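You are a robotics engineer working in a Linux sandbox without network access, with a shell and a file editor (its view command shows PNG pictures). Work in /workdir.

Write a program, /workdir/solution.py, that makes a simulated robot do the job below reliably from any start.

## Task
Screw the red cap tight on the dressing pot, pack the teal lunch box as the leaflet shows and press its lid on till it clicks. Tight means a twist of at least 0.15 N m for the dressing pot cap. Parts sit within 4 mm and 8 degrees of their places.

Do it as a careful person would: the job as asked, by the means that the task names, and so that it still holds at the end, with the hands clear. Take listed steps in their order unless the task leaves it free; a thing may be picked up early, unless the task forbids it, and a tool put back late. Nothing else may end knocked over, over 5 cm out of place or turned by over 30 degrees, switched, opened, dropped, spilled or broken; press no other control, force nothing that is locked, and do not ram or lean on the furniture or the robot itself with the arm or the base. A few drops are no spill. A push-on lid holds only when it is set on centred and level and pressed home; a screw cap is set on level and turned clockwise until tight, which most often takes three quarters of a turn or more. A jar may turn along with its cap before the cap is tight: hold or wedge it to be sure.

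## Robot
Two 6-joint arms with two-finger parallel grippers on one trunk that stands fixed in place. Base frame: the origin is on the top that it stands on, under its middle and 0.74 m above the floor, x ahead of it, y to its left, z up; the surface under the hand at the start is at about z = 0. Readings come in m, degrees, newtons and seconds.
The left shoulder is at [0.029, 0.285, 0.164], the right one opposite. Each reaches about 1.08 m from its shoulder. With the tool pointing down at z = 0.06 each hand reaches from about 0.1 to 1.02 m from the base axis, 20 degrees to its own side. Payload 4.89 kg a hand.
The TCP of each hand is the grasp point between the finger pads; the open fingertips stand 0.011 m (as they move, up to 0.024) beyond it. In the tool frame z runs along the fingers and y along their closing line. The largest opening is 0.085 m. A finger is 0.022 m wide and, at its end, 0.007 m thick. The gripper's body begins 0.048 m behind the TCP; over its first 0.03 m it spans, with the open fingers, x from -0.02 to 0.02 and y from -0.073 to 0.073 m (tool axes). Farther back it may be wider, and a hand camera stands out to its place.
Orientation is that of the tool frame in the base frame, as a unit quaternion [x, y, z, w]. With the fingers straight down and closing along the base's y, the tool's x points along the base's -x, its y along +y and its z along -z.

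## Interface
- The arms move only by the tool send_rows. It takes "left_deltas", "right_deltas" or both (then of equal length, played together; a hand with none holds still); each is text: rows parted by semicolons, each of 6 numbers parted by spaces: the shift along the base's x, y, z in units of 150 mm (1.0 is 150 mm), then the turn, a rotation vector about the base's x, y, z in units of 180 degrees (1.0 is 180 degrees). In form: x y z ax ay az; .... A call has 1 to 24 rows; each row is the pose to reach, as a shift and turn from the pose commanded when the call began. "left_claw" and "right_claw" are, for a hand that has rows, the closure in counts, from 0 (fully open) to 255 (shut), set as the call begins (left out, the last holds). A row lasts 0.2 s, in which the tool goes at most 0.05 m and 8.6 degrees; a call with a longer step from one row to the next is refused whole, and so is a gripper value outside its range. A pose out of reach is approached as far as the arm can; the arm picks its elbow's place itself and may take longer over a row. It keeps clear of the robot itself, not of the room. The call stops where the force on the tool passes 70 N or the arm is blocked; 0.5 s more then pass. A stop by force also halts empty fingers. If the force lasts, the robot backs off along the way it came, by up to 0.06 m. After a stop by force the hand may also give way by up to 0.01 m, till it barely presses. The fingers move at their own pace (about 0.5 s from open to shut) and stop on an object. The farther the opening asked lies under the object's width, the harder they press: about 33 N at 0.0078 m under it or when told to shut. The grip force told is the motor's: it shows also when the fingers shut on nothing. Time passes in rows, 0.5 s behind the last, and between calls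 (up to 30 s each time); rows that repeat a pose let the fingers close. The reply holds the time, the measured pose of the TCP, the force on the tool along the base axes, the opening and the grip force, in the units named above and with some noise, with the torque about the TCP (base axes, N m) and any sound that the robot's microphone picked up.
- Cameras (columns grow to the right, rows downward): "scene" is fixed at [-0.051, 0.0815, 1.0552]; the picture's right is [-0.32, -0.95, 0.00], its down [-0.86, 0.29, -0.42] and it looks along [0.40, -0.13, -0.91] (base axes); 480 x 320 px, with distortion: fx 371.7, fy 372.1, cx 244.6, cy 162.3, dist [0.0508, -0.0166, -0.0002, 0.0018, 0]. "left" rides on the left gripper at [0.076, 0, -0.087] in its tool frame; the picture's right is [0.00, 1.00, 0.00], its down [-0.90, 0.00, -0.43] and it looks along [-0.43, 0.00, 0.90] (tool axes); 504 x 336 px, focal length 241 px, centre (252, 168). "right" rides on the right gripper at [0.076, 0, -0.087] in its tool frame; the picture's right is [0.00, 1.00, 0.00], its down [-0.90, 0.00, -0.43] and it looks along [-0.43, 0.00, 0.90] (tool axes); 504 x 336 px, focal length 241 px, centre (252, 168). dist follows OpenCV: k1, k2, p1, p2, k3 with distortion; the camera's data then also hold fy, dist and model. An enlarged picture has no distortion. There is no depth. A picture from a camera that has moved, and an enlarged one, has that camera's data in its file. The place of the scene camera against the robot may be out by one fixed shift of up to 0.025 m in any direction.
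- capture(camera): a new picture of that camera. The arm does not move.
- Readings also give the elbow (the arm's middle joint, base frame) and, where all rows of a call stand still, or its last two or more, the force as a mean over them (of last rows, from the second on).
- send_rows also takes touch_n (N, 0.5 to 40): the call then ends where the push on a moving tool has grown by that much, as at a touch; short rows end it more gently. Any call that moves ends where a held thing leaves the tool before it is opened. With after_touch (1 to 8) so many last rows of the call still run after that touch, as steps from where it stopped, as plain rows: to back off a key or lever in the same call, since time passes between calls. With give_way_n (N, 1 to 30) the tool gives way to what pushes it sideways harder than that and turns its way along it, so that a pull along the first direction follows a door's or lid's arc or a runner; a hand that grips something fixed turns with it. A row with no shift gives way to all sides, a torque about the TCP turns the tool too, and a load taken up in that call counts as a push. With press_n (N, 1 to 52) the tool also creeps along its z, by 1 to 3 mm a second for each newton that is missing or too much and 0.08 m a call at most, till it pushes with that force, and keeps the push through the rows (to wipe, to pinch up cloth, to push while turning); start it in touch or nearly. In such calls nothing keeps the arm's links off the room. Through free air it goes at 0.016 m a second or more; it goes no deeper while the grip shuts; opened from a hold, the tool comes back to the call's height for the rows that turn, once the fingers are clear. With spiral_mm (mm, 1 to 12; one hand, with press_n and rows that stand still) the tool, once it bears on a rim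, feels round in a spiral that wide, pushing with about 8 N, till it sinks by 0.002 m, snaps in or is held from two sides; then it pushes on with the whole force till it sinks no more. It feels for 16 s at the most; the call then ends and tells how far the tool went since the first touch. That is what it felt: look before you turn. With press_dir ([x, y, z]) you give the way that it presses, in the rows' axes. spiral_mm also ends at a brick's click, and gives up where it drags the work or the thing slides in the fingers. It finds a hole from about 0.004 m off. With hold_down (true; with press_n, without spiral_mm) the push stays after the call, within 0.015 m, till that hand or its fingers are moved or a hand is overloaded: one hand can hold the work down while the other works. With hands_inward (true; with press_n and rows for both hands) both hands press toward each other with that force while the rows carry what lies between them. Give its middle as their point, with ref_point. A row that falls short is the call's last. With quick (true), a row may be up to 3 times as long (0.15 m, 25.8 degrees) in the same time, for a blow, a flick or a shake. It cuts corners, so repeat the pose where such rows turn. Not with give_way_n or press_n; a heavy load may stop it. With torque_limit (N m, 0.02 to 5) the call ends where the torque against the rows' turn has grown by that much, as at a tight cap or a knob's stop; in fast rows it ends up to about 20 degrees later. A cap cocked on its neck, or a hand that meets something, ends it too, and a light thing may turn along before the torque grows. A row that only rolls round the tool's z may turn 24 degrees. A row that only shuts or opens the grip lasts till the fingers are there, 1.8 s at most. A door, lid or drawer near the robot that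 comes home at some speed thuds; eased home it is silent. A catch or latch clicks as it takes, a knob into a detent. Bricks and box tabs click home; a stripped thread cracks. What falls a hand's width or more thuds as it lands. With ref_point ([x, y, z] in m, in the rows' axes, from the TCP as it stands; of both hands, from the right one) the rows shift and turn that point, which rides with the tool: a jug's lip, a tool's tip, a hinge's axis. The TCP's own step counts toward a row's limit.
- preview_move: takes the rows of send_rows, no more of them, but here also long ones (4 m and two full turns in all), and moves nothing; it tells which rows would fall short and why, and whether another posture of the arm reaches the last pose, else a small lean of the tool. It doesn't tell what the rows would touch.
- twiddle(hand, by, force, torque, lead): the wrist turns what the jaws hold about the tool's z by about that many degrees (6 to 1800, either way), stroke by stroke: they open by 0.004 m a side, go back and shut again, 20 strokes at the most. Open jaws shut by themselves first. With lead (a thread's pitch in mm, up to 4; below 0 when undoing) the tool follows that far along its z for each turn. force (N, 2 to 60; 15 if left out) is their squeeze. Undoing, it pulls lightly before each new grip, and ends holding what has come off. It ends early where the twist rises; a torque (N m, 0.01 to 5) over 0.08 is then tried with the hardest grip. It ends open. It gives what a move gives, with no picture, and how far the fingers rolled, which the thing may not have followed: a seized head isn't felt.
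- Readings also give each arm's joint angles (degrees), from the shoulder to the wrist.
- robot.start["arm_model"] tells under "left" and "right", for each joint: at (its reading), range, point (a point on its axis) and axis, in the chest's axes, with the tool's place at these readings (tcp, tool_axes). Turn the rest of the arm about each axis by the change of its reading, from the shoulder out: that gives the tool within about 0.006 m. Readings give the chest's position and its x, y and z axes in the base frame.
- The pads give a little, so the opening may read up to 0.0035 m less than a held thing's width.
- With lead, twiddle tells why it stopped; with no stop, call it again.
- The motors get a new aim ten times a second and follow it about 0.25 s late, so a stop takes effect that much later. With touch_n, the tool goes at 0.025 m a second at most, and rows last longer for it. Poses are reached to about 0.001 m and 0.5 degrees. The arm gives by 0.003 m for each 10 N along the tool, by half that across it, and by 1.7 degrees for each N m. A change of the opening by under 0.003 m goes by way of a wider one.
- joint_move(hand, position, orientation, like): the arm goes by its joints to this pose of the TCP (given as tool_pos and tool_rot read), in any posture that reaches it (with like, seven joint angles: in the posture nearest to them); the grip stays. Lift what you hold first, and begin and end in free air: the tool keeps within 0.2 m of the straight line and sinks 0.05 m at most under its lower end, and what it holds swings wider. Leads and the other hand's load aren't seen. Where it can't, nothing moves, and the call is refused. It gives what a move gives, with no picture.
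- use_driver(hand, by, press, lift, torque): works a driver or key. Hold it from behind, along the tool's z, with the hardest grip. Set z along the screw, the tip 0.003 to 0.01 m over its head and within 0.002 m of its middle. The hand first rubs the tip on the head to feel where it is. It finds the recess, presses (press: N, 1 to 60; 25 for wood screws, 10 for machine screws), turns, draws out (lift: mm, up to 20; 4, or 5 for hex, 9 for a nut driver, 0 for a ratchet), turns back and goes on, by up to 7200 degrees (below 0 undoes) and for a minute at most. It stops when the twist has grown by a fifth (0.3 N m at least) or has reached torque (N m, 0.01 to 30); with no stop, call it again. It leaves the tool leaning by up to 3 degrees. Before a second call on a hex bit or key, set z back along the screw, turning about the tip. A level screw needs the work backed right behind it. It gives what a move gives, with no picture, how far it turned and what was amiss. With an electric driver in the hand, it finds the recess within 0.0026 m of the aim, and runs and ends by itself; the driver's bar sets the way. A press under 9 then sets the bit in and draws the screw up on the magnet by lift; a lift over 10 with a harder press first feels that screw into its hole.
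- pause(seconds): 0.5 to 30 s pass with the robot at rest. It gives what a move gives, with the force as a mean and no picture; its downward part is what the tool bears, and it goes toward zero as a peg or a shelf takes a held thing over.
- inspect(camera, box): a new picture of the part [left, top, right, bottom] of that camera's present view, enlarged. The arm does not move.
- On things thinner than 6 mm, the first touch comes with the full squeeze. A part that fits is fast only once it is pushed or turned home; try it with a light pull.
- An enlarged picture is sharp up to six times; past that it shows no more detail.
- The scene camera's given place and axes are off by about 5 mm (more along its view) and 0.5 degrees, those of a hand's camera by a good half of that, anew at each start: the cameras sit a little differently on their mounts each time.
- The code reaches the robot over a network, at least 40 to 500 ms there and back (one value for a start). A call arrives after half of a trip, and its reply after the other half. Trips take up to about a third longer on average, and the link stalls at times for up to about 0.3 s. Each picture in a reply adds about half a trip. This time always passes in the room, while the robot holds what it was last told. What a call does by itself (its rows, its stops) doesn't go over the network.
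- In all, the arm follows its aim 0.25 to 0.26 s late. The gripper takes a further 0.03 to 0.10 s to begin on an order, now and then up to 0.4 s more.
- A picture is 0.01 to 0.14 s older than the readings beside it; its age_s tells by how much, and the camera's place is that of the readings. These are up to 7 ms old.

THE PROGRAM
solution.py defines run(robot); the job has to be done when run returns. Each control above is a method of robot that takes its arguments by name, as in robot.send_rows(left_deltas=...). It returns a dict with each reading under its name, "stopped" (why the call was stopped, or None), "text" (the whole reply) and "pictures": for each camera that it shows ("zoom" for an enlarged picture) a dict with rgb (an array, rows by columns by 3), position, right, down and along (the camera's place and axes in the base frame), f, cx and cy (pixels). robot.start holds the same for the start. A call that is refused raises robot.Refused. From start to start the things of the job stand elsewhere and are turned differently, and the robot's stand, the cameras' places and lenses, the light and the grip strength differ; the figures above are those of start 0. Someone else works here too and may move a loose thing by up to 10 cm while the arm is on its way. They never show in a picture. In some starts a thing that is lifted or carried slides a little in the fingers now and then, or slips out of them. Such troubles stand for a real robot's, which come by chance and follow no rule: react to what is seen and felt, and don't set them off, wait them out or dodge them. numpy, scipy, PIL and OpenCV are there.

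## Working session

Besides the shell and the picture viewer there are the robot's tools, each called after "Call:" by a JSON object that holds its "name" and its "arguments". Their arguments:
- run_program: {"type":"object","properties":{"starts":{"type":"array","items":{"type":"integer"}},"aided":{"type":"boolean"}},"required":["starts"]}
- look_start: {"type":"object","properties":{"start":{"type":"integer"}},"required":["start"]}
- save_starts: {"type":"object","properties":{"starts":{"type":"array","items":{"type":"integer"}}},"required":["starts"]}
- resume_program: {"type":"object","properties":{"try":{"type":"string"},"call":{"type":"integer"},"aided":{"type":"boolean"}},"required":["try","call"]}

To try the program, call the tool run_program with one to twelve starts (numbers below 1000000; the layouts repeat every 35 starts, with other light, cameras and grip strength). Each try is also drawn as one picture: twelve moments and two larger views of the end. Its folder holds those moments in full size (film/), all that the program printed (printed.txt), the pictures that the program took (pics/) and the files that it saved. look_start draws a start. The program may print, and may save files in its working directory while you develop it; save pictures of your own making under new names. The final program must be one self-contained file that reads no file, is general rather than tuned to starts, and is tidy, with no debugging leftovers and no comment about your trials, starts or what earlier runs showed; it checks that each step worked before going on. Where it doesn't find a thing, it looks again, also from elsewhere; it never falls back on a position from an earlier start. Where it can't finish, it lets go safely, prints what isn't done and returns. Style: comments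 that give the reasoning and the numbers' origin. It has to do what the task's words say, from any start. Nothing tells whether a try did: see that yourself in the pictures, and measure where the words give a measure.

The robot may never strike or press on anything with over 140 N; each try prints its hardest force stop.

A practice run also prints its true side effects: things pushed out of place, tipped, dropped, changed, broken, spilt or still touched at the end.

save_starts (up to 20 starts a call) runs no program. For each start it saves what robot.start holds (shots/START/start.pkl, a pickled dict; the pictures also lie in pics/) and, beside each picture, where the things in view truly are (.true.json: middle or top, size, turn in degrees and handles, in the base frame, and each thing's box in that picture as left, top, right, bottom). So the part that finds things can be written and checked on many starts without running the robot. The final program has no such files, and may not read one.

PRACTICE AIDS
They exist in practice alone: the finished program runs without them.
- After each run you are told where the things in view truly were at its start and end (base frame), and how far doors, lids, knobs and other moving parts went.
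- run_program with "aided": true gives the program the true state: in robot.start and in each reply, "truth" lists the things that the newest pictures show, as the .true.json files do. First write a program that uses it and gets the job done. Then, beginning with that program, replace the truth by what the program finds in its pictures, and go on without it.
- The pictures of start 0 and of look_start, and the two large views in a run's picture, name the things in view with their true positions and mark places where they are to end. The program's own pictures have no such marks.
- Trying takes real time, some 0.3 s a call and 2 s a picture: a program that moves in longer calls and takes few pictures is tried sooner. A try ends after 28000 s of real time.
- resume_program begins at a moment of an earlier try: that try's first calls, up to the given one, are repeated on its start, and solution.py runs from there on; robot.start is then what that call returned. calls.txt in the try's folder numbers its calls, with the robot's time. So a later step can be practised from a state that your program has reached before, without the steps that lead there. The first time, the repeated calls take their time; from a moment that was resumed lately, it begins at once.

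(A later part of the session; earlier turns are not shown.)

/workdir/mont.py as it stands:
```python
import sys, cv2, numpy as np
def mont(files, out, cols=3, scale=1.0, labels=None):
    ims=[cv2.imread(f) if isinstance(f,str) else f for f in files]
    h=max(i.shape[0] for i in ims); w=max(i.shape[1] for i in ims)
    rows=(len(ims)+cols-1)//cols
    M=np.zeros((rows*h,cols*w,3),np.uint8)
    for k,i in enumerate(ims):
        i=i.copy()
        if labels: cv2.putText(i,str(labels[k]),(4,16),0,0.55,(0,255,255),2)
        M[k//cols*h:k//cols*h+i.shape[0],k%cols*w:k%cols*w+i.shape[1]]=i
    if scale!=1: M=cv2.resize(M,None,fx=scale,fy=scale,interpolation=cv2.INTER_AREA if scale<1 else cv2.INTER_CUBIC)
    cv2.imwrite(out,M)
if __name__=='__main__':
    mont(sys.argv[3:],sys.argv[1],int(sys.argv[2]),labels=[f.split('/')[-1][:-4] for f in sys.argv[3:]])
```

```bash
cd /workdir && cat src/60_search.py; cat dbg.py; cat mk.sh
```

```text
# ---------------------------------------------------------------------------------------------
# Finding things

GOOD_FIT = 0.55     # a true fit finds 0.6 to 1 of the edges in sight, a false one under half
FAINTEST = 0.12     # the least score for spotting: bare table gives about 0, the pale salad tub 0.17 or more
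STILL_THERE = 0.45  # in one close picture, glare or shade can spoil a whole side of a part
LOOSE_PARTS = (LID, ICE, SALAD, FORK, CHICKPEAS, POT, CAP)


class Cell:
    """The robot, and what it knows of its table."""

    def __init__(self, robot):
        self.robot, self.reading = robot, robot.start
        self.table = Table()
        self.hands = {side: Hand(self, side) for side in MIRROR}
        self.sounds = []
        self.cap_is_tight = False
        self.setbacks = 0
        self.dice = np.random.default_rng(0)

    def whim(self, count=None):
        """Noise for the costs of choices.  It grows with each setback, so that a step is not
        tried in the same way again."""
        return self.dice.normal(0, 1e-6 + 2.0 * min(self.setbacks, 3), count)

    def look_at(self, point, distance, wish, skip=(), hands=None):
        """Bring an empty hand's camera to a distance from a point, and return that hand.
        wish gives the cost of a tool pose and its direction from the point."""
        hands = hands or [hand for hand in self.hands.values() if not hand.load]
        for farther in (0, 0.07, 0.14):
            options = [(hand.effort(pose) + 60 * np.linalg.norm(point - hand.foot) + wish(pose, direction)
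                        + self.whim(), hand, pose)
                       for hand in hands for pose, direction in zip(*hand.viewpoints(point, distance + farther, skip))]
            for _, hand, pose in sorted(options, key=lambda option: option[0])[:5]:
                with suppress(NoWay):
                    hand.look_from(pose, point)
                    return hand
        raise Trouble('no camera can get a view of the place')

    def explore(self):
        """Map the table, calibrate the cameras on the box and measure every part."""
        # The hands begin over the leaflet, whose top is 0.27 m high.
        for hand in self.hands.values():
            hand.follow([shift(Z * max(0, 0.36 - hand.pose[2, 3])) @ hand.pose])
        views = []
        for point, yaw, lean in (([0.32, -0.24, 0.38], 0, 22), ([0.30, -0.30, 0.33], 100, 5)):
            for side, hand in self.hands.items():
                hand.go(pointing_down(point * MIRROR[side] + Z * 0.02 * self.setbacks, yaw * MIRROR[side][1], lean))
            views += [hand.picture() for hand in self.hands.values()]

        def note(part, pose):
            for known in [self.table.poses] + [view.things for view in views if part not in BOARDS]:
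                known[part] = pose

        note(LEAFLET, spot(LEAFLET, views, ([0.5, 0], [0.1, 0.25]), np.arange(-6, 7, 2))[0][1] @ turn(Y * LEAFLET_LEAN))
        for board, side in zip(BOARDS, ('right', 'left')):
            note(board, spot(board, views, ([0.33, -0.3 * MIRROR[side][1]], [0.2, 0.25]), np.arange(-15, 16, 3))[0][1]
                 @ shift(-Z * board.base))
        for part in LOOSE_PARTS + (BOX,):
            note(part, spot(part, views)[0][1])
        for hand in self.hands.values():
            self.calibrate(hand)
        for part in LOOSE_PARTS:
            self.locate(part)

    def calibrate(self, hand):
        """Find how the hand's camera sits, from pictures of the box that differ in yaw, distance
        and slant: the box stands flat on the table, and must come out the same in all of them."""
        box, views = self.table.poses[BOX], []
        for distance, slant in ((0.34, 0), (0.26, 0), (0.30, 28), (0.28, 0)):
            def wish(pose, direction):
                return (2 * abs(angle_between(direction, Z) - slant)
                        + sum(0.6 * max(0, 75 - gap(view.stated, pose @ CAMERA)[1]) for view in views))

            self.look_at(apply(box, Z * BOX.size[2]), distance, wish, (BOX,), [hand])
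            if not views:
                box = spot(BOX, [hand.picture()], (box[:2, 3], [0.13, 0.13]))[0][1]
            views.append(hand.picture(BOX.around(box, 0.012)))
        fits = []
        for yaw in (0, 180):        # only the long divider tells the box's two ends apart
            hand.mount = np.eye(4)
            fits.append((Fit(BOX, views, box @ turn(Z * yaw), ON_THE_TABLE, hand=hand), hand.mount))
        fit, hand.mount = max(fits, key=lambda pair: pair[0].share)
        if fit.share < 0.65 or fit.shares.min() < 0.45:
            hand.mount = np.eye(4)
            raise Trouble('the pictures of the box do not agree')
        self.table.poses[BOX] = fit.pose

    def overview(self):
        """New pictures that cover the whole table."""
        def wish(_, direction):
            return 0.5 * angle_between(direction, Z) + 6 * self.dice.normal()

        middle = self.table.landmark[1]
        return [self.look_at(np.array([x, y, 0]), 0.42, wish).picture()
                for x, y in ((0.35, middle - 0.35), (0.1, -0.2), (0.35, middle), (0.1, 0.2), (0.35, middle + 0.35))]

    def examine(self, part, point):
        """Measure a part near a point from two sides.  Returns the fit, or None if it is not there."""
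        views, points = [], []

        def wish(_, direction):     # steep enough to see rims, and far enough apart to tell the height
            cost = 0.4 * abs(angle_between(direction, Z) - 22)
            for view in views:
                apart = direction - unit(view.camera[:3, 3] - point)
                if part in FLAT_PARTS:      # their long edges tell it only from views that lie apart crosswise
                    apart = np.cross(apart, pose[:3, 0])
                cost += 2 * max(0, 32 - np.degrees(np.linalg.norm(apart)))
            return cost

        for reach in (0.13, 0.05):      # someone may have moved it by 0.1 m
            hand = self.look_at(point, 0.18 + 0.8 * part.radius, wish, (part,))
            wide = hand.picture()
            rises = (0, 0.04) if part is not BOX and self.table.over_box(shift(point)) else (0,)
            score, pose = max((spot(part, [wide], (point[:2], [reach, reach]), rise=rise)[0] for rise in rises),
                              key=lambda found: found[0])
            if score < FAINTEST:
                return None
            point = apply(pose, Z * part.pattern_height)
            if part.sides:
                point = blot_middle(wide, part, point)
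                pose[:2, 3] = point[:2]
            views.append(hand.picture(part.around(pose, 0.008)))
            points.append(point)
        middle = meeting_point(views, points) + part.middle - Z * part.pattern_height
        last = self.table.poses.get(part, pose)
        likely = [shift(middle - apply(last, part.middle)) @ last]
        if part in PLACES and self.table.over_box(pose):    # in its cell only its top shows, so it seems too high
            likely.append(self.table.place_of(part, pose))
        fit = best_fit(part, views, middle, yaw_of(pose), likely)
        return None if lacks_a_piece(fit, views) else fit

    def locate(self, part):
        """Measure where a part lies now: near where it was last seen, or else anywhere on the table."""
        for search in range(3):
            if search == 0 and part in self.table.poses:
                leads = [self.table.poses[part]]
            else:
                leads = [pose for score, pose in spot(part, self.overview()) if score > FAINTEST]
            for pose in leads:
                for _ in range(2):
                    point = apply(pose, part.middle)
                    fit = self.examine(part, np.append(point[:2], min(point[2], CLUTTER)))
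                    if fit is None:
                        break
                    if (fit.share > GOOD_FIT and fit.shares.min() > 0.4 and fit.doubt[:3].max() < 0.003
                            and lowest(part, fit.pose) > -0.008):
                        return self.table.note(part, fit.pose)
                    pose = fit.pose if fit.share > 0.3 else pose
        raise Trouble(f'the {part.name} is nowhere to be seen')

    def survey(self):
        """Measure all loose parts anew: one that has been moved may be what is in the way."""
        for part in [part for part in self.table.poses if part.pinches and part not in self.table.packed]:
            with suppress(Trouble):
                self.locate(part)

    def look_into_box(self, parts):
        """Measure the box and parts that should sit in it.  Returns the fit of each."""
        box, views = self.table.poses[BOX], []
        point = apply(box, np.mean([PLACES[part] + part.middle for part in parts], 0))

        def wish(_, direction):
            return (abs(angle_between(direction, Z) - 13)
                    + sum(2 * max(0, 22 - angle_between(direction, view.camera[:3, 3] - point)) for view in views))

        for _ in range(2):
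            views.append(self.look_at(point, 0.27, wish, (BOX, *PLACES)).picture(BOX.around(box)))
        if LID not in parts:
            fit = Fit(BOX, views, box, ON_THE_TABLE)
            if fit.share < GOOD_FIT:
                raise Trouble('the box is not where it was')
            self.table.note(BOX, fit.pose)
        # The height of the flat parts does not show well; it is felt for instead.
        return [confirm(part, views, self.table.place_of(part), ON_THE_TABLE / 3 if part in FLAT_PARTS else IN_THE_BOX)
                for part in parts]




# ---- development harness (never part of the final file)
import time as _time, pickle as _pickle, traceback as _tb
np.set_printoptions(linewidth=200,suppress=True)
_N={BOX:'teal lunch box',ICE:'ice brick',SALAD:'salad tub',CHICKPEAS:'chickpea tub',POT:'dressing pot',FORK:'lunch fork',CAP:'dressing pot cap',LID:'lunch box lid',CAPPED_POT:'dressing pot'}
_T={}; _S={'calls':0,'pics':0,'cell':None}; _LOG=open('log.txt','w')
def log(*a):
    c=_S['cell']; print(f"[{_S['calls']:3d} p{_S['pics']:3d} t{c.reading['time']:.0f}]",*a,file=_LOG); _LOG.flush()
_print=print
def print(*a,**k):
    if 'file' not in k: log('PRINT',*a)
    _print(*a,**k)
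class _Spy:
    def __init__(s,r): s.r=r; s.Refused=r.Refused; s.start=r.start
    def __getattr__(s,k):
        def f(**kw):
            r=getattr(s.r,k)(**kw); _S['calls']+=1; _S['pics']+=len(r.get('pictures') or {})
            for t in r.get('truth',[]): _T[t['name']]=t
            x=[l for l in r['text'].split('\n') if l.startswith('heard')]
            o={k:v for k,v in kw.items() if not k.endswith('deltas')}
            if k=='send_rows' and (x or r.get('stopped') and ('touch_n' not in o or 'as much as was asked' not in r['stopped']) or {'press_n','torque_limit'}&set(o)):
                d='left' if 'left_deltas' in kw else 'right'
                log('    ',d[0],o,(np.array(r[d+'_tool_pos'])*1000).round(1),'j6',r[d+'_joint angles'][-1],'F',r[d+'_ft_force'],'T',r[d+'_wrist_torque'],r[d+'_opening'],(r.get('stopped') or '').replace('the force on the tool changed by as much as was asked; the commanded pose now lies','TOUCH')[11:90],x)
            return r
        return f
def _err(part,pose):
    t=_T.get(_N.get(part))
    if not t: return f'{(apply(pose,part.middle)*1000).round(0)} tilt {tilt_of(pose):.1f} yaw {yaw_of(pose):.0f}'
    mid=apply(pose,POT.middle if part is CAPPED_POT else part.middle); per=360/part.turns if part.turns else 1e-9
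    return f"at {(mid*1000).round(0)} err {((mid-t['centre'])*1000).round(1)} tilt {tilt_of(pose):.1f}/{t['tilt']} dyaw {(yaw_of(pose)-t['yaw']+per/2)%per-per/2:.1f}"
def _wrap(owner,name,after=None,before=None):
    g=globals(); f=getattr(owner,name) if owner else g[name]
    def w(*a,**k):
        if before: log(name,before(*a,**k))
        r=f(*a,**k)
        if after: log(name,after(r,*a,**k))
        return r
    setattr(owner,name,w) if owner else g.__setitem__(name,w)
_FI=Fit.__init__
def _fi(s,part,views,*a,**k):
    _FI(s,part,views,*a,**k); _S['fit']=s; _S.setdefault('fits',[]).append(s)
Fit.__init__=_fi
def _f(f): return 'none' if f is None else f"{f.part.name} {_err(f.part,f.pose)} sh {f.shares.round(2)} n {f.tried} doubt {f.doubt[:3].max()*1000:.1f}"
_wrap(Cell,'calibrate',lambda r,c,h:f"{h.side} {_err(BOX,c.table.poses[BOX])} {[round(float(f.share),2) for f in _S['fits'][-2:]]} mount {(h.mount[:3,3]*1000).round(1)} {turn_between(np.eye(4),h.mount).round(2)}")
_wrap(Cell,'examine',lambda r,c,p,x:_f(r))
_wrap(Cell,'overview',before=lambda c:'')
_wrap(Cell,'look_into_box',lambda r,c,p:' | '.join(_f(f)+f' misfit {np.round(np.array(misfit(c.table,f.part,f.pose))*[1000,1],1)}' for f in r))
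_wrap(None,'pick',lambda r,c,p:f"grip {p.hand.grip} {p.hand.read('grip_force')}",lambda c,p:f"{p.part.name} {p.hand.side} cost {p.cost:.1f} lean {180-tilt_of(p.grasp):.0f} open {p.opening:.3f} tool yaw {yaw_of(p.pose@p.grasp@turn(Y*180)):.0f} goal {None if p.goal is None else p.goal[:3,3].round(3)}")
_ml=measure_load
def measure_load(h,views=()):
    b=h.load_pose.copy(); _S['fits']=[]
    try: _ml(h,views)
    finally: log('in hand',h.load.name,_err(h.load,h.pose@h.load_pose),'moved',((apply(h.load_pose,h.load.middle)-apply(b,h.load.middle))*1000).round(1),turn_between(b,h.load_pose).round(1),'sh',[round(float(f.share),2) for f in _S['fits']],_S['fits'][0].tried)
_wrap(None,'sight_box',lambda r,h:'None' if r is None else _err(BOX,r))
_wrap(None,'coax',before=lambda c,p:f'{p.name} {_err(p,c.table.poses[p])} {(inverse(c.table.place_of(p))@c.table.poses[p])[:3,3].round(4)}')
_wrap(None,'touch_top',lambda r,c,p,*q,**k:f"{r[0].side} lean {180-tilt_of(r[0].pose):.0f} high {1000*r[1]:.1f}")
_wrap(None,'draw_clear',before=lambda c,p:p.name)
_wrap(None,'read_twist',lambda r,h:round(r,2))
_wrap(None,'release',before=lambda h,p:f'{h.load.name} {((inverse(h.cell.table.poses[BOX])@h.pose@h.load_pose)[:3,3]-PLACES.get(h.load,0)).round(4)*1000 if p<0.01 or h.load is LID else 0}')
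_wrap(Hand,'feel',lambda r,h,g,f=4:f"{r} off {((h.pose[:3,3]-g[:3,3])*1000).round(1)} {turn_between(g,h.pose).round(1)}"+(f" last fit {_f(_S['fit'])}" if _S['fit'].part not in(h.load,BOX) and f==5 else ''))
_wrap(None,'plan_move',before=lambda c,p,n:p.name)
_wrap(None,'set_aside',before=lambda c,h:h.load.name)
_wrap(None,'bring_hands_together',lambda r,c,h:f'{h.pose[:3,3].round(3)} yaw {yaw_of(h.pose):.0f} lean {r}')
_wrap(None,'find_strokes',lambda r,c:{h.side:(int(s[0]),s[1]) for h,s in r.items()})
_fo=Hand.follow
def _follow(self,way,*a,**k):
    try: _fo(self,way,*a,**k)
    except NoWay as e:
        log('FELL',self.side,self.pose[:3,3].round(3),way[-1][:3,3].round(3),self.read('joint angles'),np.round(self.air(self.pose[None]),3).ravel(),ball_gap(self.balls(self.pose[None]),self.other.balls(self.other.pose[None])).round(3),[l for l in self.cell.reading['text'].split('\n') if not l.startswith(('left_','right_','chest'))]); raise
Hand.follow=_follow
_CI=Cell.__init__
def _ci(s,r): _CI(s,r); _S['cell']=s
Cell.__init__=_ci
_run=run
def run(robot):
    t0=_time.time(); c0=_time.process_time()
    try: _run(_Spy(robot))
    except Exception:
        log(_tb.format_exc()); raise
    finally: _print(f"real {_time.time()-t0:.0f} cpu {_time.process_time()-c0:.0f} calls {_S['calls']} pics {_S['pics']}")
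_VI=View.__init__; _VS=[]
def _vi(s,hand,picture=None):
    _VI(s,hand,picture)
    if picture is not None:
        import inspect as _i
        st=[f for f in _i.stack(0)[1:7] if f.function not in('w','picture','<listcomp>','_vi')]; L=st[0].frame.f_locals
        part=L.get('part') or (L.get('parts') or [None])[0]
        s.id=len(_VS); part=part or (L.get('fit') and L['fit'].part)
        _VS.append(dict(id=s.id,call=_S['calls'],tag=st[0].function,part=part.name if part else None,side=hand.side,png=cv2.imencode('.png',picture['rgb'])[1],gains=hand.gains,stated=s.stated,focal=s.focal,centre=s.centre,links=s.links.astype(np.float32),things={p.name:t.copy() for p,t in s.things.items()},truth={k:dict(v) for k,v in _T.items()},pose=hand.pose,opening=hand.opening,load=hand.load and hand.load.name))
View.__init__=_vi
_run2=run
def run(robot):
    try: _run2(robot)
    finally: _pickle.dump(dict(views=_VS,mounts={s:h.mount for s,h in _S['cell'].hands.items()}),open('views.pkl','wb'))
cat src/*.py > final.py; cat final.py dbg.py "$@" > solution.py; python -c "
import ast;ast.parse(open('solution.py').read())"; python -m pyflakes final.py 2>/dev/null; wc -l final.py
```

```bash
cd /workdir && python - <<E
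import cv2
from mont import mont
P='runs/047_start364/pics/'
n=['393_zoom','405_right','406_right','414_zoom','416_zoom','419_zoom','422_zoom','572_zoom','671_zoom']
mont([cv2.imread(P+x+'.png') for x in n],'v/m.png',3)
E
```

```text
(no output)
```

View /workdir/v/m.png

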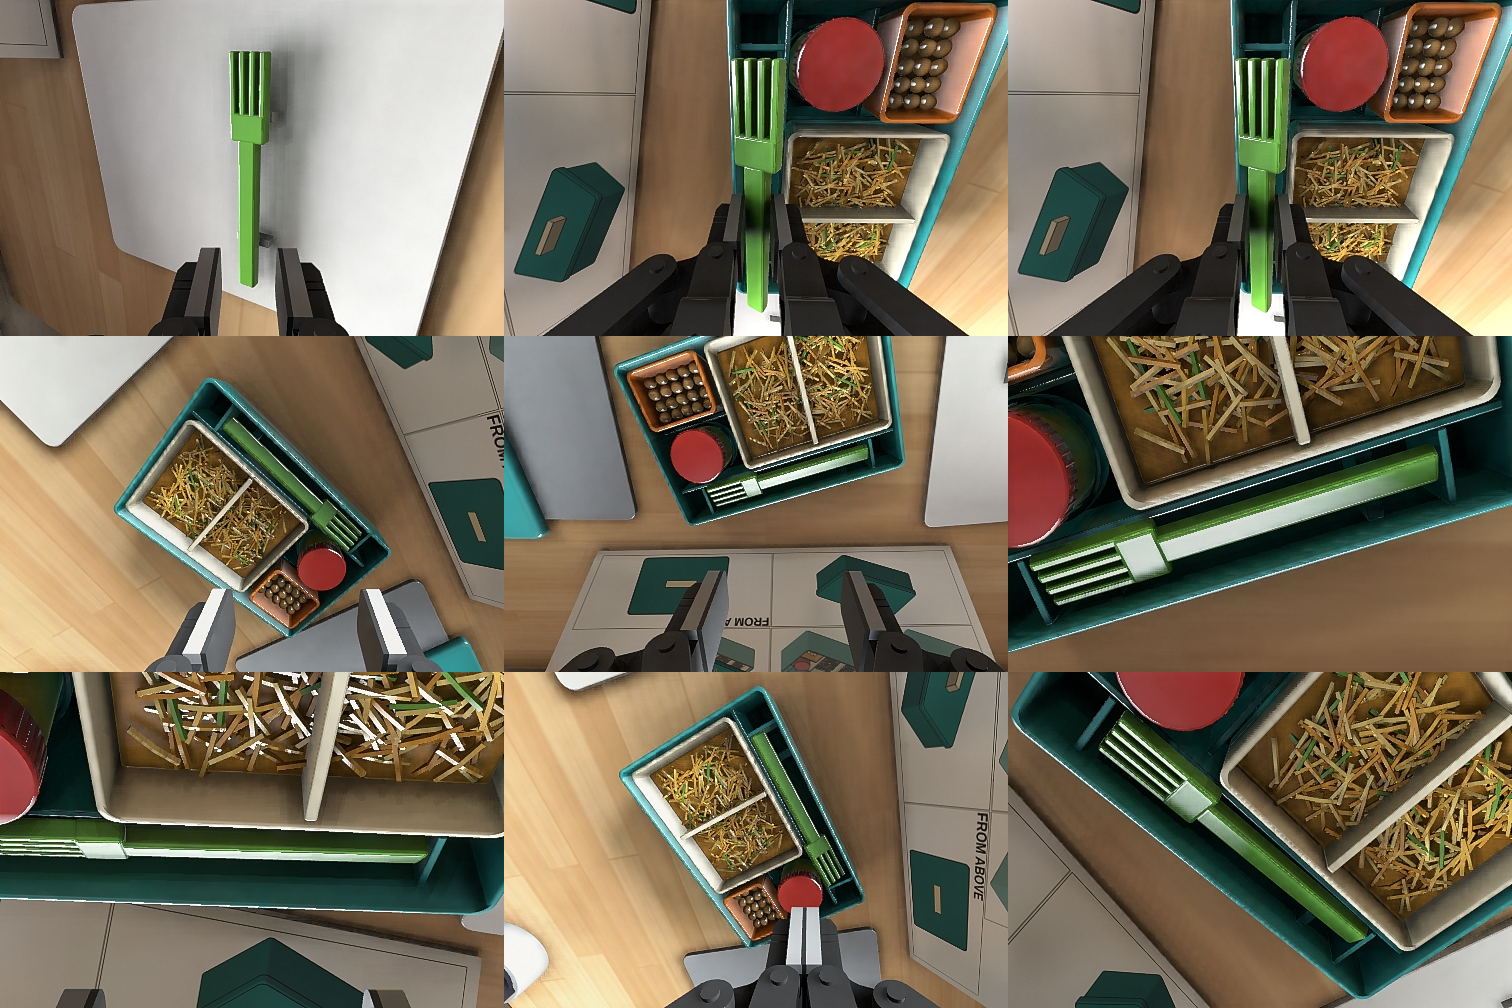

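```bash
cd /workdir && cat rp.py; ls *.py; cat runs/047_start364/pics/405_right.json; cat e14.py; cat src/50_hand.py
```

```text
# views rebuilt from a plain run's pics folder
from off import *
import json,os
def rebuild(run,upto=10**6):
    F=[f for f in sorted(glob.glob(f'runs/{run}/pics/*.png')) if 0<int(os.path.basename(f)[:3])<=upto]
    c=Fake(); c.reading={}; c.table=Table(); c.hands={s:Hand(c,s) for s in('left','right')}; V={}; s='right'
    for k,y in(('left',.9),('right',-.9)): setpose(c,k,pointing_down([.3,y,.4],0),0.085)
    for f in F:
        p=json.load(open(f[:-3]+'json')); p['rgb']=cv2.imread(f)[:,:,::-1].copy(); s='left' if 'left' in f else 'right' if 'right' in f else s
        T=np.eye(4); T[:3,:3]=np.array([p['right'],p['down'],p['along']]).T; T[:3,3]=p['position']; setpose(c,s,T@inverse(CAMERA),0.085)
        setpose(c,c.hands[s].other.side,pointing_down([.3,-.9*MIRROR[s][1]*-1,.4],0),0.085)
        n=int(os.path.basename(f)[:3]); v=V[n]=View(c.hands[s],p); v.raw=p['rgb']; v.side=s; v.n=n; v.zoom='zoom' in f
    return c,V
chk.py
collect.py
dbg.py
dev.py
e1.py
e10.py
e11.py
e12.py
e13.py
e14.py
e15.py
e2.py
e3.py
e4.py
e5.py
e6.py
e7.py
e8.py
e9.py
e_res.py
ed.py
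exp_base.py
final.py
fit0.py
fit1.py
fit2.py
fit3.py
fit4.py
mkres.py
mont.py
off.py
p1.py
p2.py
p3.py
room.py
rp.py
showc.py
sim.py
solution.py
t_232.py
t_232b.py
t_353.py
t_353b.py
t_42.py
t_44.py
t_bd.py
t_box.py
t_bx.py
t_cal.py
t_cal2.py
t_cal3.py
t_cal4.py
t_col.py
t_cw.py
t_edge.py
t_ex.py
t_extra.py
t_f.py
t_fe.py
t_fe2.py
t_fit.py
t_fk.py
t_ic.py
t_in.py
t_kin.py
t_lc.py
t_lf.py
t_low.py
t_m.py
t_map.py
t_mk.py
t_one.py
t_prof.py
t_r.py
t_ry.py
t_s2.py
t_s3.py
t_sa.py
t_sb.py
t_sb2.py
t_self.py
t_self2.py
t_shape.py
t_shape2.py
t_show.py
t_side.py
t_spot.py
t_st.py
t_t.py
t_top.py
t_top2.py
t_top3.py
t_v.py
t_way.py
t_x.py
t_x2.py
x_explore.py
{"position": [0.4488, 0.0534, 0.1997], "right": [-0.9538, -0.3003, 0.008], "down": [-0.2677, 0.8614, 0.4317], "along": [-0.1366, 0.4096, -0.902], "f": 240.9, "cx": 252.0, "cy": 168.0, "age_s": 0.045}

# ---- experiment: two made-up setbacks before each step, so that the survey runs at every stage
_pe=persist
def persist(cell,step,*a):
    def st(cell,*a):
        if cell.setbacks<2 and step not in(Cell.explore,): raise Trouble('made up')
        step(cell,*a)
    return _pe(cell,st,*a)
_pr=print
def print(*a,**k):
    if 'made up' not in str(a[0]): _pr(*a,**k)
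_wrap(Cell,'survey',before=lambda c:'')
# ---------------------------------------------------------------------------------------------
# Moving a hand

ROW_STEP, ROW_TURN = 0.04, 7.5      # a row may go 0.05 m and 8.6 degrees; this leaves a reserve
# The robot refuses poses nearer to its own links than about this (found with preview_move).
SELF_MARGIN, MAST_MARGIN = 0.034, 0.014
ARM_MARGIN = 0.04                   # air to the other arm
WAY_MARGIN = 0.02                   # air to the things on the table while travelling


def subdivide(poses, step, angle):
    """Poses along straight legs through the given ones, at most a step and an angle apart."""
    result = []
    for start, end in zip(poses, poses[1:]):
        distance, rotation = gap(start, end)
        count = max(1, int(np.ceil(max(distance / step, rotation / angle))))
        result += [blend(start, end, (k + 1) / count) for k in range(count)]
    return np.array(result)


class Hand:
    """One arm with its gripper and camera."""

    def __init__(self, cell, side):
        self.cell, self.side = cell, side
        self.foot = ARM_FOOT * MIRROR[side]
        self.mount = np.eye(4)      # how the camera sits differently from its stated place
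        self.gains = None           # the camera's colour balance
        self.load = None            # the part in the fingers ...
        self.load_pose = None       # ... its pose in the tool frame ...
        self.grip = None            # ... and the opening that it was taken with

    def read(self, name):
        return np.array(self.cell.reading[f'{self.side}_{name}'], float)

    @property
    def pose(self):
        pose = shift(self.read('tool_pos'))
        pose[:3, :3] = Rotation.from_quat(self.read('tool_rot')).as_matrix()
        return pose

    @property
    def opening(self):
        return float(self.read('opening'))

    @property
    def other(self):
        return self.cell.hands['left' if self.side == 'right' else 'right']

    # -- room to move

    def tool_balls(self):
        balls = gripper_balls(self.opening)
        if self.load is not None:
            carried = place_balls(self.load_pose[None], self.load.balls)[0]
            balls = np.vstack([balls, carried])
        return balls

    def balls(self, poses, bare=False):
        _, _, upper, lower = solve_arm(self.side, poses)
        tool = gripper_balls(self.opening) if bare else self.tool_balls()
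        return np.concatenate([upper, lower, place_balls(poses, tool)], 1)

    def air(self, poses, opening=None, skip=(), floor=CLUTTER):
        """For each pose: the air left over against the robot and the room, and the air to the
        table and its things.  The other arm's moving links are not counted: it can give way.
        With an opening given, the hand counts as empty."""
        _, in_reach, upper, lower = solve_arm(self.side, poses)
        tool = place_balls(poses, self.tool_balls() if opening is None else gripper_balls(opening))
        outer = np.concatenate([lower, tool], 1)
        whole = np.concatenate([upper, outer], 1)
        own = np.minimum(ball_gap(outer, np.vstack([arm_foot_balls(side) for side in MIRROR])),
                         ball_gap(outer[:, 12:], upper[:, :13]))
        near = np.minimum(ball_gap(whole, MAST), ball_gap(tool, lower[:, :8]) - 0.01)
        body = np.min([own - SELF_MARGIN, near - MAST_MARGIN, self.cell.table.furniture_gap(whole)], 0)
        outer[..., 3] += 0.007 * (outer[..., 3] > 0.04)     # flanges stand out from the gripper's body and the wrist
        return np.where(in_reach, body, -1.0), self.cell.table.thing_gap(outer, skip, floor)

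    def describe(self, pose):
        """A pose as (bearing from the arm's foot, distance from it, height, yaw, lean x, lean y).
        Blending these swings the hand round its foot and keeps what it holds as level as it is."""
        offset = pose[:3, 3] - self.foot
        upright = pose @ turn(Y * 180)
        yaw = np.degrees(np.arctan2(upright[1, 0] - upright[0, 1], upright[0, 0] + upright[1, 1]))
        lean = turn_between(np.eye(4), turn(-Z * yaw) @ upright)
        return np.array([np.degrees(np.arctan2(offset[1], offset[0])), np.hypot(*offset[:2]),
                         offset[2], yaw, lean[0], lean[1]])

    def compose(self, values):
        """The poses for an array of descriptions."""
        bearing, distance, height, yaw, lean_x, lean_y = np.transpose(values)
        poses = np.tile(np.eye(4), (len(values), 1, 1))
        poses[:, :3, :3] = (Rotation.from_rotvec(np.outer(yaw, Z), degrees=True)
                            * Rotation.from_rotvec(np.outer(lean_x, X) + np.outer(lean_y, Y), degrees=True)).as_matrix()
        poses[:, :3, 3] = self.foot + np.column_stack([distance * np.cos(np.radians(bearing)),
                                                       distance * np.sin(np.radians(bearing)), height])
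        return poses @ turn(Y * 180)

    def way_through(self, stops):
        """Poses a row apart that lead through some described stops."""
        values = []
        for a, b in zip(stops, stops[1:]):
            coarse = self.compose(np.linspace(a, b, 9))
            steps = np.array([gap(p, q) for p, q in zip(coarse, coarse[1:])]) / [ROW_STEP, ROW_TURN]
            values += list(np.linspace(a, b, 1 + int(np.ceil(8 * steps.max() - 1e-3)))[1:])
        return self.compose(values or stops[-1:])

    def routes(self, goal, other_stays=False):
        """Clear ways to the goal, the plainest first.  The other arm counts only if it stays."""
        ends = np.array([self.pose, goal])
        first, last = self.describe(ends[0]), self.describe(ends[1])
        # Of the two ways round, the tool has to turn the one that keeps the last joint in range.
        joints = solve_arm(self.side, ends)[0]
        expected = MIRROR[self.side][1] * ((joints[1, 0] - joints[0, 0]) - (joints[1, 5] - joints[0, 5]))
        last[3] += 360 * np.round((first[3] + expected - last[3]) / 360)
        other = self.other.balls(self.other.pose[None])

        def least_air(poses):
            arm = ball_gap(self.balls(poses), other).min() if other_stays else np.inf
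            return np.append(np.min(self.air(poses), 1), arm)

        # A way may be as tight as its own ends are.
        needed = np.minimum(least_air(ends), [0, WAY_MARGIN, ARM_MARGIN]) - 0.002

        def changed(values, distance=None, height=None):
            values = values.copy()
            values[1] = values[1] if distance is None else distance
            values[2] = values[2] if height is None else max(values[2], height)
            return values

        def plain_stops():
            for height, distance in itertools.product((None, 0.16, 0.22, 0.30, 0.40), (None, 0.42, 0.32, 0.52)):
                middle = []
                if distance is not None:
                    swung = changed(last, distance, height)
                    swung[3:] = first[3:] + [last[0] - first[0], 0, 0]
                    middle = [changed(first, distance, height), (swung + changed(last, distance, height)) / 2,
                              changed(last, distance, height)]
                yield [first, changed(first, None, height), *middle, changed(last, None, height), last]

        def escapes(end):
            """Random roomy stops that can be reached straight from an end of the way."""
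            for _ in range(60):
                stop = changed(end, *self.cell.dice.uniform([0.28, 0.1], [0.55, 0.5]))
                stop[[0, 3]] += self.cell.dice.normal(0, [15, 35])
                stop[4:] *= self.cell.dice.uniform(0, 1) ** 2
                if (least_air(self.way_through([end, stop])) >= needed).all():
                    yield stop

        roundabout = ([first, a, b, last] for a, b in zip(escapes(first), escapes(last)))
        for stops in itertools.chain(plain_stops(), roundabout):
            way = self.way_through(stops)
            if (least_air(way) >= needed).all():
                yield way

    def clear_of(self, balls):
        return ball_gap(self.balls(self.pose[None]), balls.reshape(-1, 4))[0] > ARM_MARGIN

    def give_way(self, wanted):
        """Leave the room that the given balls fill.  Returns whether that could be done."""
        wanted = wanted.reshape(-1, 4)
        if self.clear_of(wanted):
            return True
        inward = MIRROR[self.side][1]
        parks = self.compose([[bearing * inward, distance, height, (bearing - 20) * inward, 0, 0]
                              for bearing in range(-60, 121, 20) for distance in (0.28, 0.4)
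                              for height in (0.25, 0.4, 0.6)])
        body, things = self.air(parks)
        air = np.array([ball_gap(balls[None], wanted)[0] for balls in self.balls(parks)])
        good = (body > 0) & (things > WAY_MARGIN) & (air > ARM_MARGIN)
        good &= [self.other.clear_of(balls) for balls in self.balls(parks)]
        cost = np.array([gap(self.pose, park)[0] for park in parks]) - 4 * np.minimum(air, 0.12)
        for park in parks[good][np.argsort(cost[good])[:5]]:
            for way in self.routes(park, other_stays=True):
                self.follow(way)
                return True
        return False

    # -- motion

    def send(self, rows, closure=None, **options):
        """One call of send_rows through the given poses.  The rows count from the commanded pose,
        which differs from the read one by a nearly steady 1 to 3 mm; counting them from the read
        pose cancels that."""
        start = self.pose
        text = ';'.join(' '.join(f'{v:.5f}' for v in np.append((row[:3, 3] - start[:3, 3]) / 0.15,
                                                             turn_between(start, row) / 180))
                        for row in rows)
        if closure is not None:
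            options[f'{self.side}_claw'] = int(closure)
        try:
            self.cell.reading = self.cell.robot.send_rows(**{f'{self.side}_deltas': text}, **options)
        except self.cell.robot.Refused as refusal:
            raise Trouble(f'a move was refused: {refusal}') from None
        self.cell.sounds += re.findall(r'heard: (.*)', self.cell.reading['text'])
        for hand in (self, self.other):
            if hand.load and hand.opening < hand.grip / 2:
                part = hand.let_go()
                self.cell.table.let_fall(part)
                raise Trouble(f'the {part.name} slipped out of the fingers')
        return self.cell.reading['stopped']

    def take(self, part, pose):
        """Note that the fingers hold the part that lay at a pose; they have centred it."""
        self.load, self.load_pose = part, inverse(self.pose) @ pose
        self.load_pose[1, 3] -= apply(self.load_pose, part.middle)[1]
        self.cell.table.poses.pop(part, None)

    def let_go(self):
        """Note that the load is no longer held.  Returns it."""
        part, self.load = self.load, None
        self.cell.table.poses[part] = self.pose @ self.load_pose
        return part

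    def follow(self, way, step=ROW_STEP, angle=ROW_TURN):
        """Move through free air along the given poses, and check that the hand got there."""
        rows = subdivide([self.pose] + list(way), step * 1.1, angle * 1.1)
        for piece in np.array_split(rows, int(np.ceil(len(rows) / 21))):   # under half a turn a call
            start = self.pose
            stopped = self.send(piece)
            if stopped or gap(self.pose, piece[-1])[0] > 0.01:
                # Three rows back the way it came, so that the arm is off whatever it met.
                reached = np.argmin([np.dot(gap(self.pose, row), [1 / step, 1 / angle]) for row in piece])
                self.send(subdivide([self.pose] + [start, *piece[:reached]][:-4:-1], step, angle))
                raise NoWay(f'the {self.side} hand did not get through: {stopped or "it fell short"}')

    def go(self, goal, then=(), other_stays=False):
        """Travel to a pose.  The other arm first clears the way, and the poses that follow it."""
        for second_try in (False, True):
            if second_try:      # the arms may stand in each other's way: this one steps back by 0.1 m
                self.give_way(self.other.balls(self.other.pose[None]) + [0, 0, 0, 0.1])
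            for way in itertools.islice(self.routes(goal, other_stays), 3):
                wanted = self.balls(np.array(list(way[::-2]) + list(then)))
                if self.other.clear_of(wanted) if other_stays else self.other.give_way(wanted):
                    return self.follow(way)
        raise NoWay(f'there is no clear way for the {self.side} hand')

    def settle(self, goal):
        """Get exactly to a pose nearby.  Each move ends about half a millimetre off at random, so
        damped corrections are made till one lands well."""
        for share in (1, 1, 0.7, 0.7, 0.7, 0.7, 0.7):
            if (np.abs(goal - self.pose)[:3, 3] < [0.0004, 0.0004, 0.0008]).all() and gap(self.pose, goal)[1] < 0.6:
                break
            self.follow([blend(self.pose, goal, share)])

    def feel(self, goal, force=4):
        """Move straight to a pose, gently.  Returns whether a touch ended the move."""
        step = max(0.004, gap(self.pose, goal)[0] / 23)     # a call has 24 rows at the most
        return self.send(subdivide([self.pose, goal], step, 2), touch_n=force) is not None

    def ease(self, force):
        """End a push.  It has left the arm's aim 0.3 mm deeper for each newton than the tool is."""
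        self.send([self.pose @ shift(-Z * 0.0003 * force)])

    def raised(self, pose):
        """The pose, lifted if need be so that the hand and its load are clear above the clutter."""
        balls = place_balls(pose[None], self.tool_balls())[0]
        return shift(Z * max(0, CLUTTER + WAY_MARGIN + 0.002 - (balls[:, 2] - balls[:, 3]).min())) @ pose

    def withdraw(self):
        """Get up out of the clutter.  Empty fingers first go back along their own line, and
        further so if a part of the robot hangs over them."""
        if gap(self.pose, self.raised(self.pose))[0] > 0.003:
            backs = [self.pose @ shift(-Z * way) for way in ((0,) if self.load else (0.035, 0.08))]
            back = max(backs, key=lambda pose: min(self.air(self.raised(pose)[None])[0][0], 0))
            if not self.other.load:
                self.other.give_way(self.balls(self.raised(back)[None]))
            self.follow([back, self.raised(back)], step=0.02)

    def set_opening(self, opening):
        self.send([self.pose], closure=np.clip(round(255 * (1 - opening / FULL_OPENING)), 0, 255))

    def grasp(self, width):
        """Shut the fingers and check that they hold something of the given width."""
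        self.set_opening(0)
        self.grip = self.opening        # the pads give, so it may read up to 3.5 mm less
        if not max(width - 0.005, width / 2) < self.grip < width + 0.004:
            raise Trouble(f'the fingers shut to {self.grip * 1000:.0f} mm instead of {width * 1000:.0f} mm')

    # -- pictures

    def picture(self, points=None):
        """A new picture of this hand's camera, enlarged round the given points if there are any."""
        if points is not None:
            pixels = View(self).project(points)
            low, high = pixels.min(0), pixels.max(0)
            # The enlargement keeps the 3:2 shape, and shows nothing more beyond six times.
            half = max(1.1 * (high - low)[0] / 2 + 6, 1.5 * (1.1 * (high - low)[1] / 2 + 6), 42)
            if half < 230:
                half = np.array([half, half / 1.5])
                middle = np.clip((low + high) / 2, half, PICTURE_SIZE - half)
                box = [int(round(v)) for v in np.append(middle - half, middle + half)]
                return View(self, self.cell.robot.inspect(camera=self.side, box=box)['pictures']['zoom'])
        return View(self, self.cell.robot.capture(camera=self.side)['pictures'][self.side])

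    def viewpoints(self, point, distance, skip=()):
        """Clear poses from which the camera sees the point above the fingers, with the direction
        from the point to the camera for each."""
        poses = []
        for yaw, lean in itertools.product(range(0, 360, 20), (13, 0, -15, -30)):
            pose = pointing_down([0, 0, 0], yaw, lean)
            pose[:3, 3] = point - apply(pose, CAMERA[:3, 3] + distance * SIGHT)
            poses.append(pose)
        poses = np.array(poses)
        body, things = self.air(poses)
        cameras = (poses @ CAMERA)[:, :3, 3]
        sight = chain(point + (cameras - point) * 0.1, point + (cameras - point) * 0.7, 0.02, 8)
        fixed = np.vstack([MAST, arm_foot_balls('left'), arm_foot_balls('right')])
        free = np.minimum(ball_gap(sight, solve_arm(self.side, poses)[2]), ball_gap(sight, fixed))
        good = (body > 0.005) & (things > WAY_MARGIN) & (free > 0)
        hidden = self.cell.table.thing_gap(sight, skip, -1) < 0
        if (good & ~hidden).sum() >= 6:
            good &= ~hidden
        return poses[good], unit(cameras - point)[good]

    def effort(self, pose):
        """About how many rows the way to a pose takes."""
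        joints = solve_arm(self.side, np.array([self.pose, pose]))[0]
        return max(gap(self.pose, pose)[0] / ROW_STEP, np.abs(joints[1] - joints[0]).max() / ROW_TURN)

    def look_from(self, pose, point):
        """Go to a viewpoint, with the other arm out of the line of sight too."""
        self.go(pose)
        self.other.give_way(chain(point, (pose @ CAMERA)[:3, 3], 0.03, 8))
```

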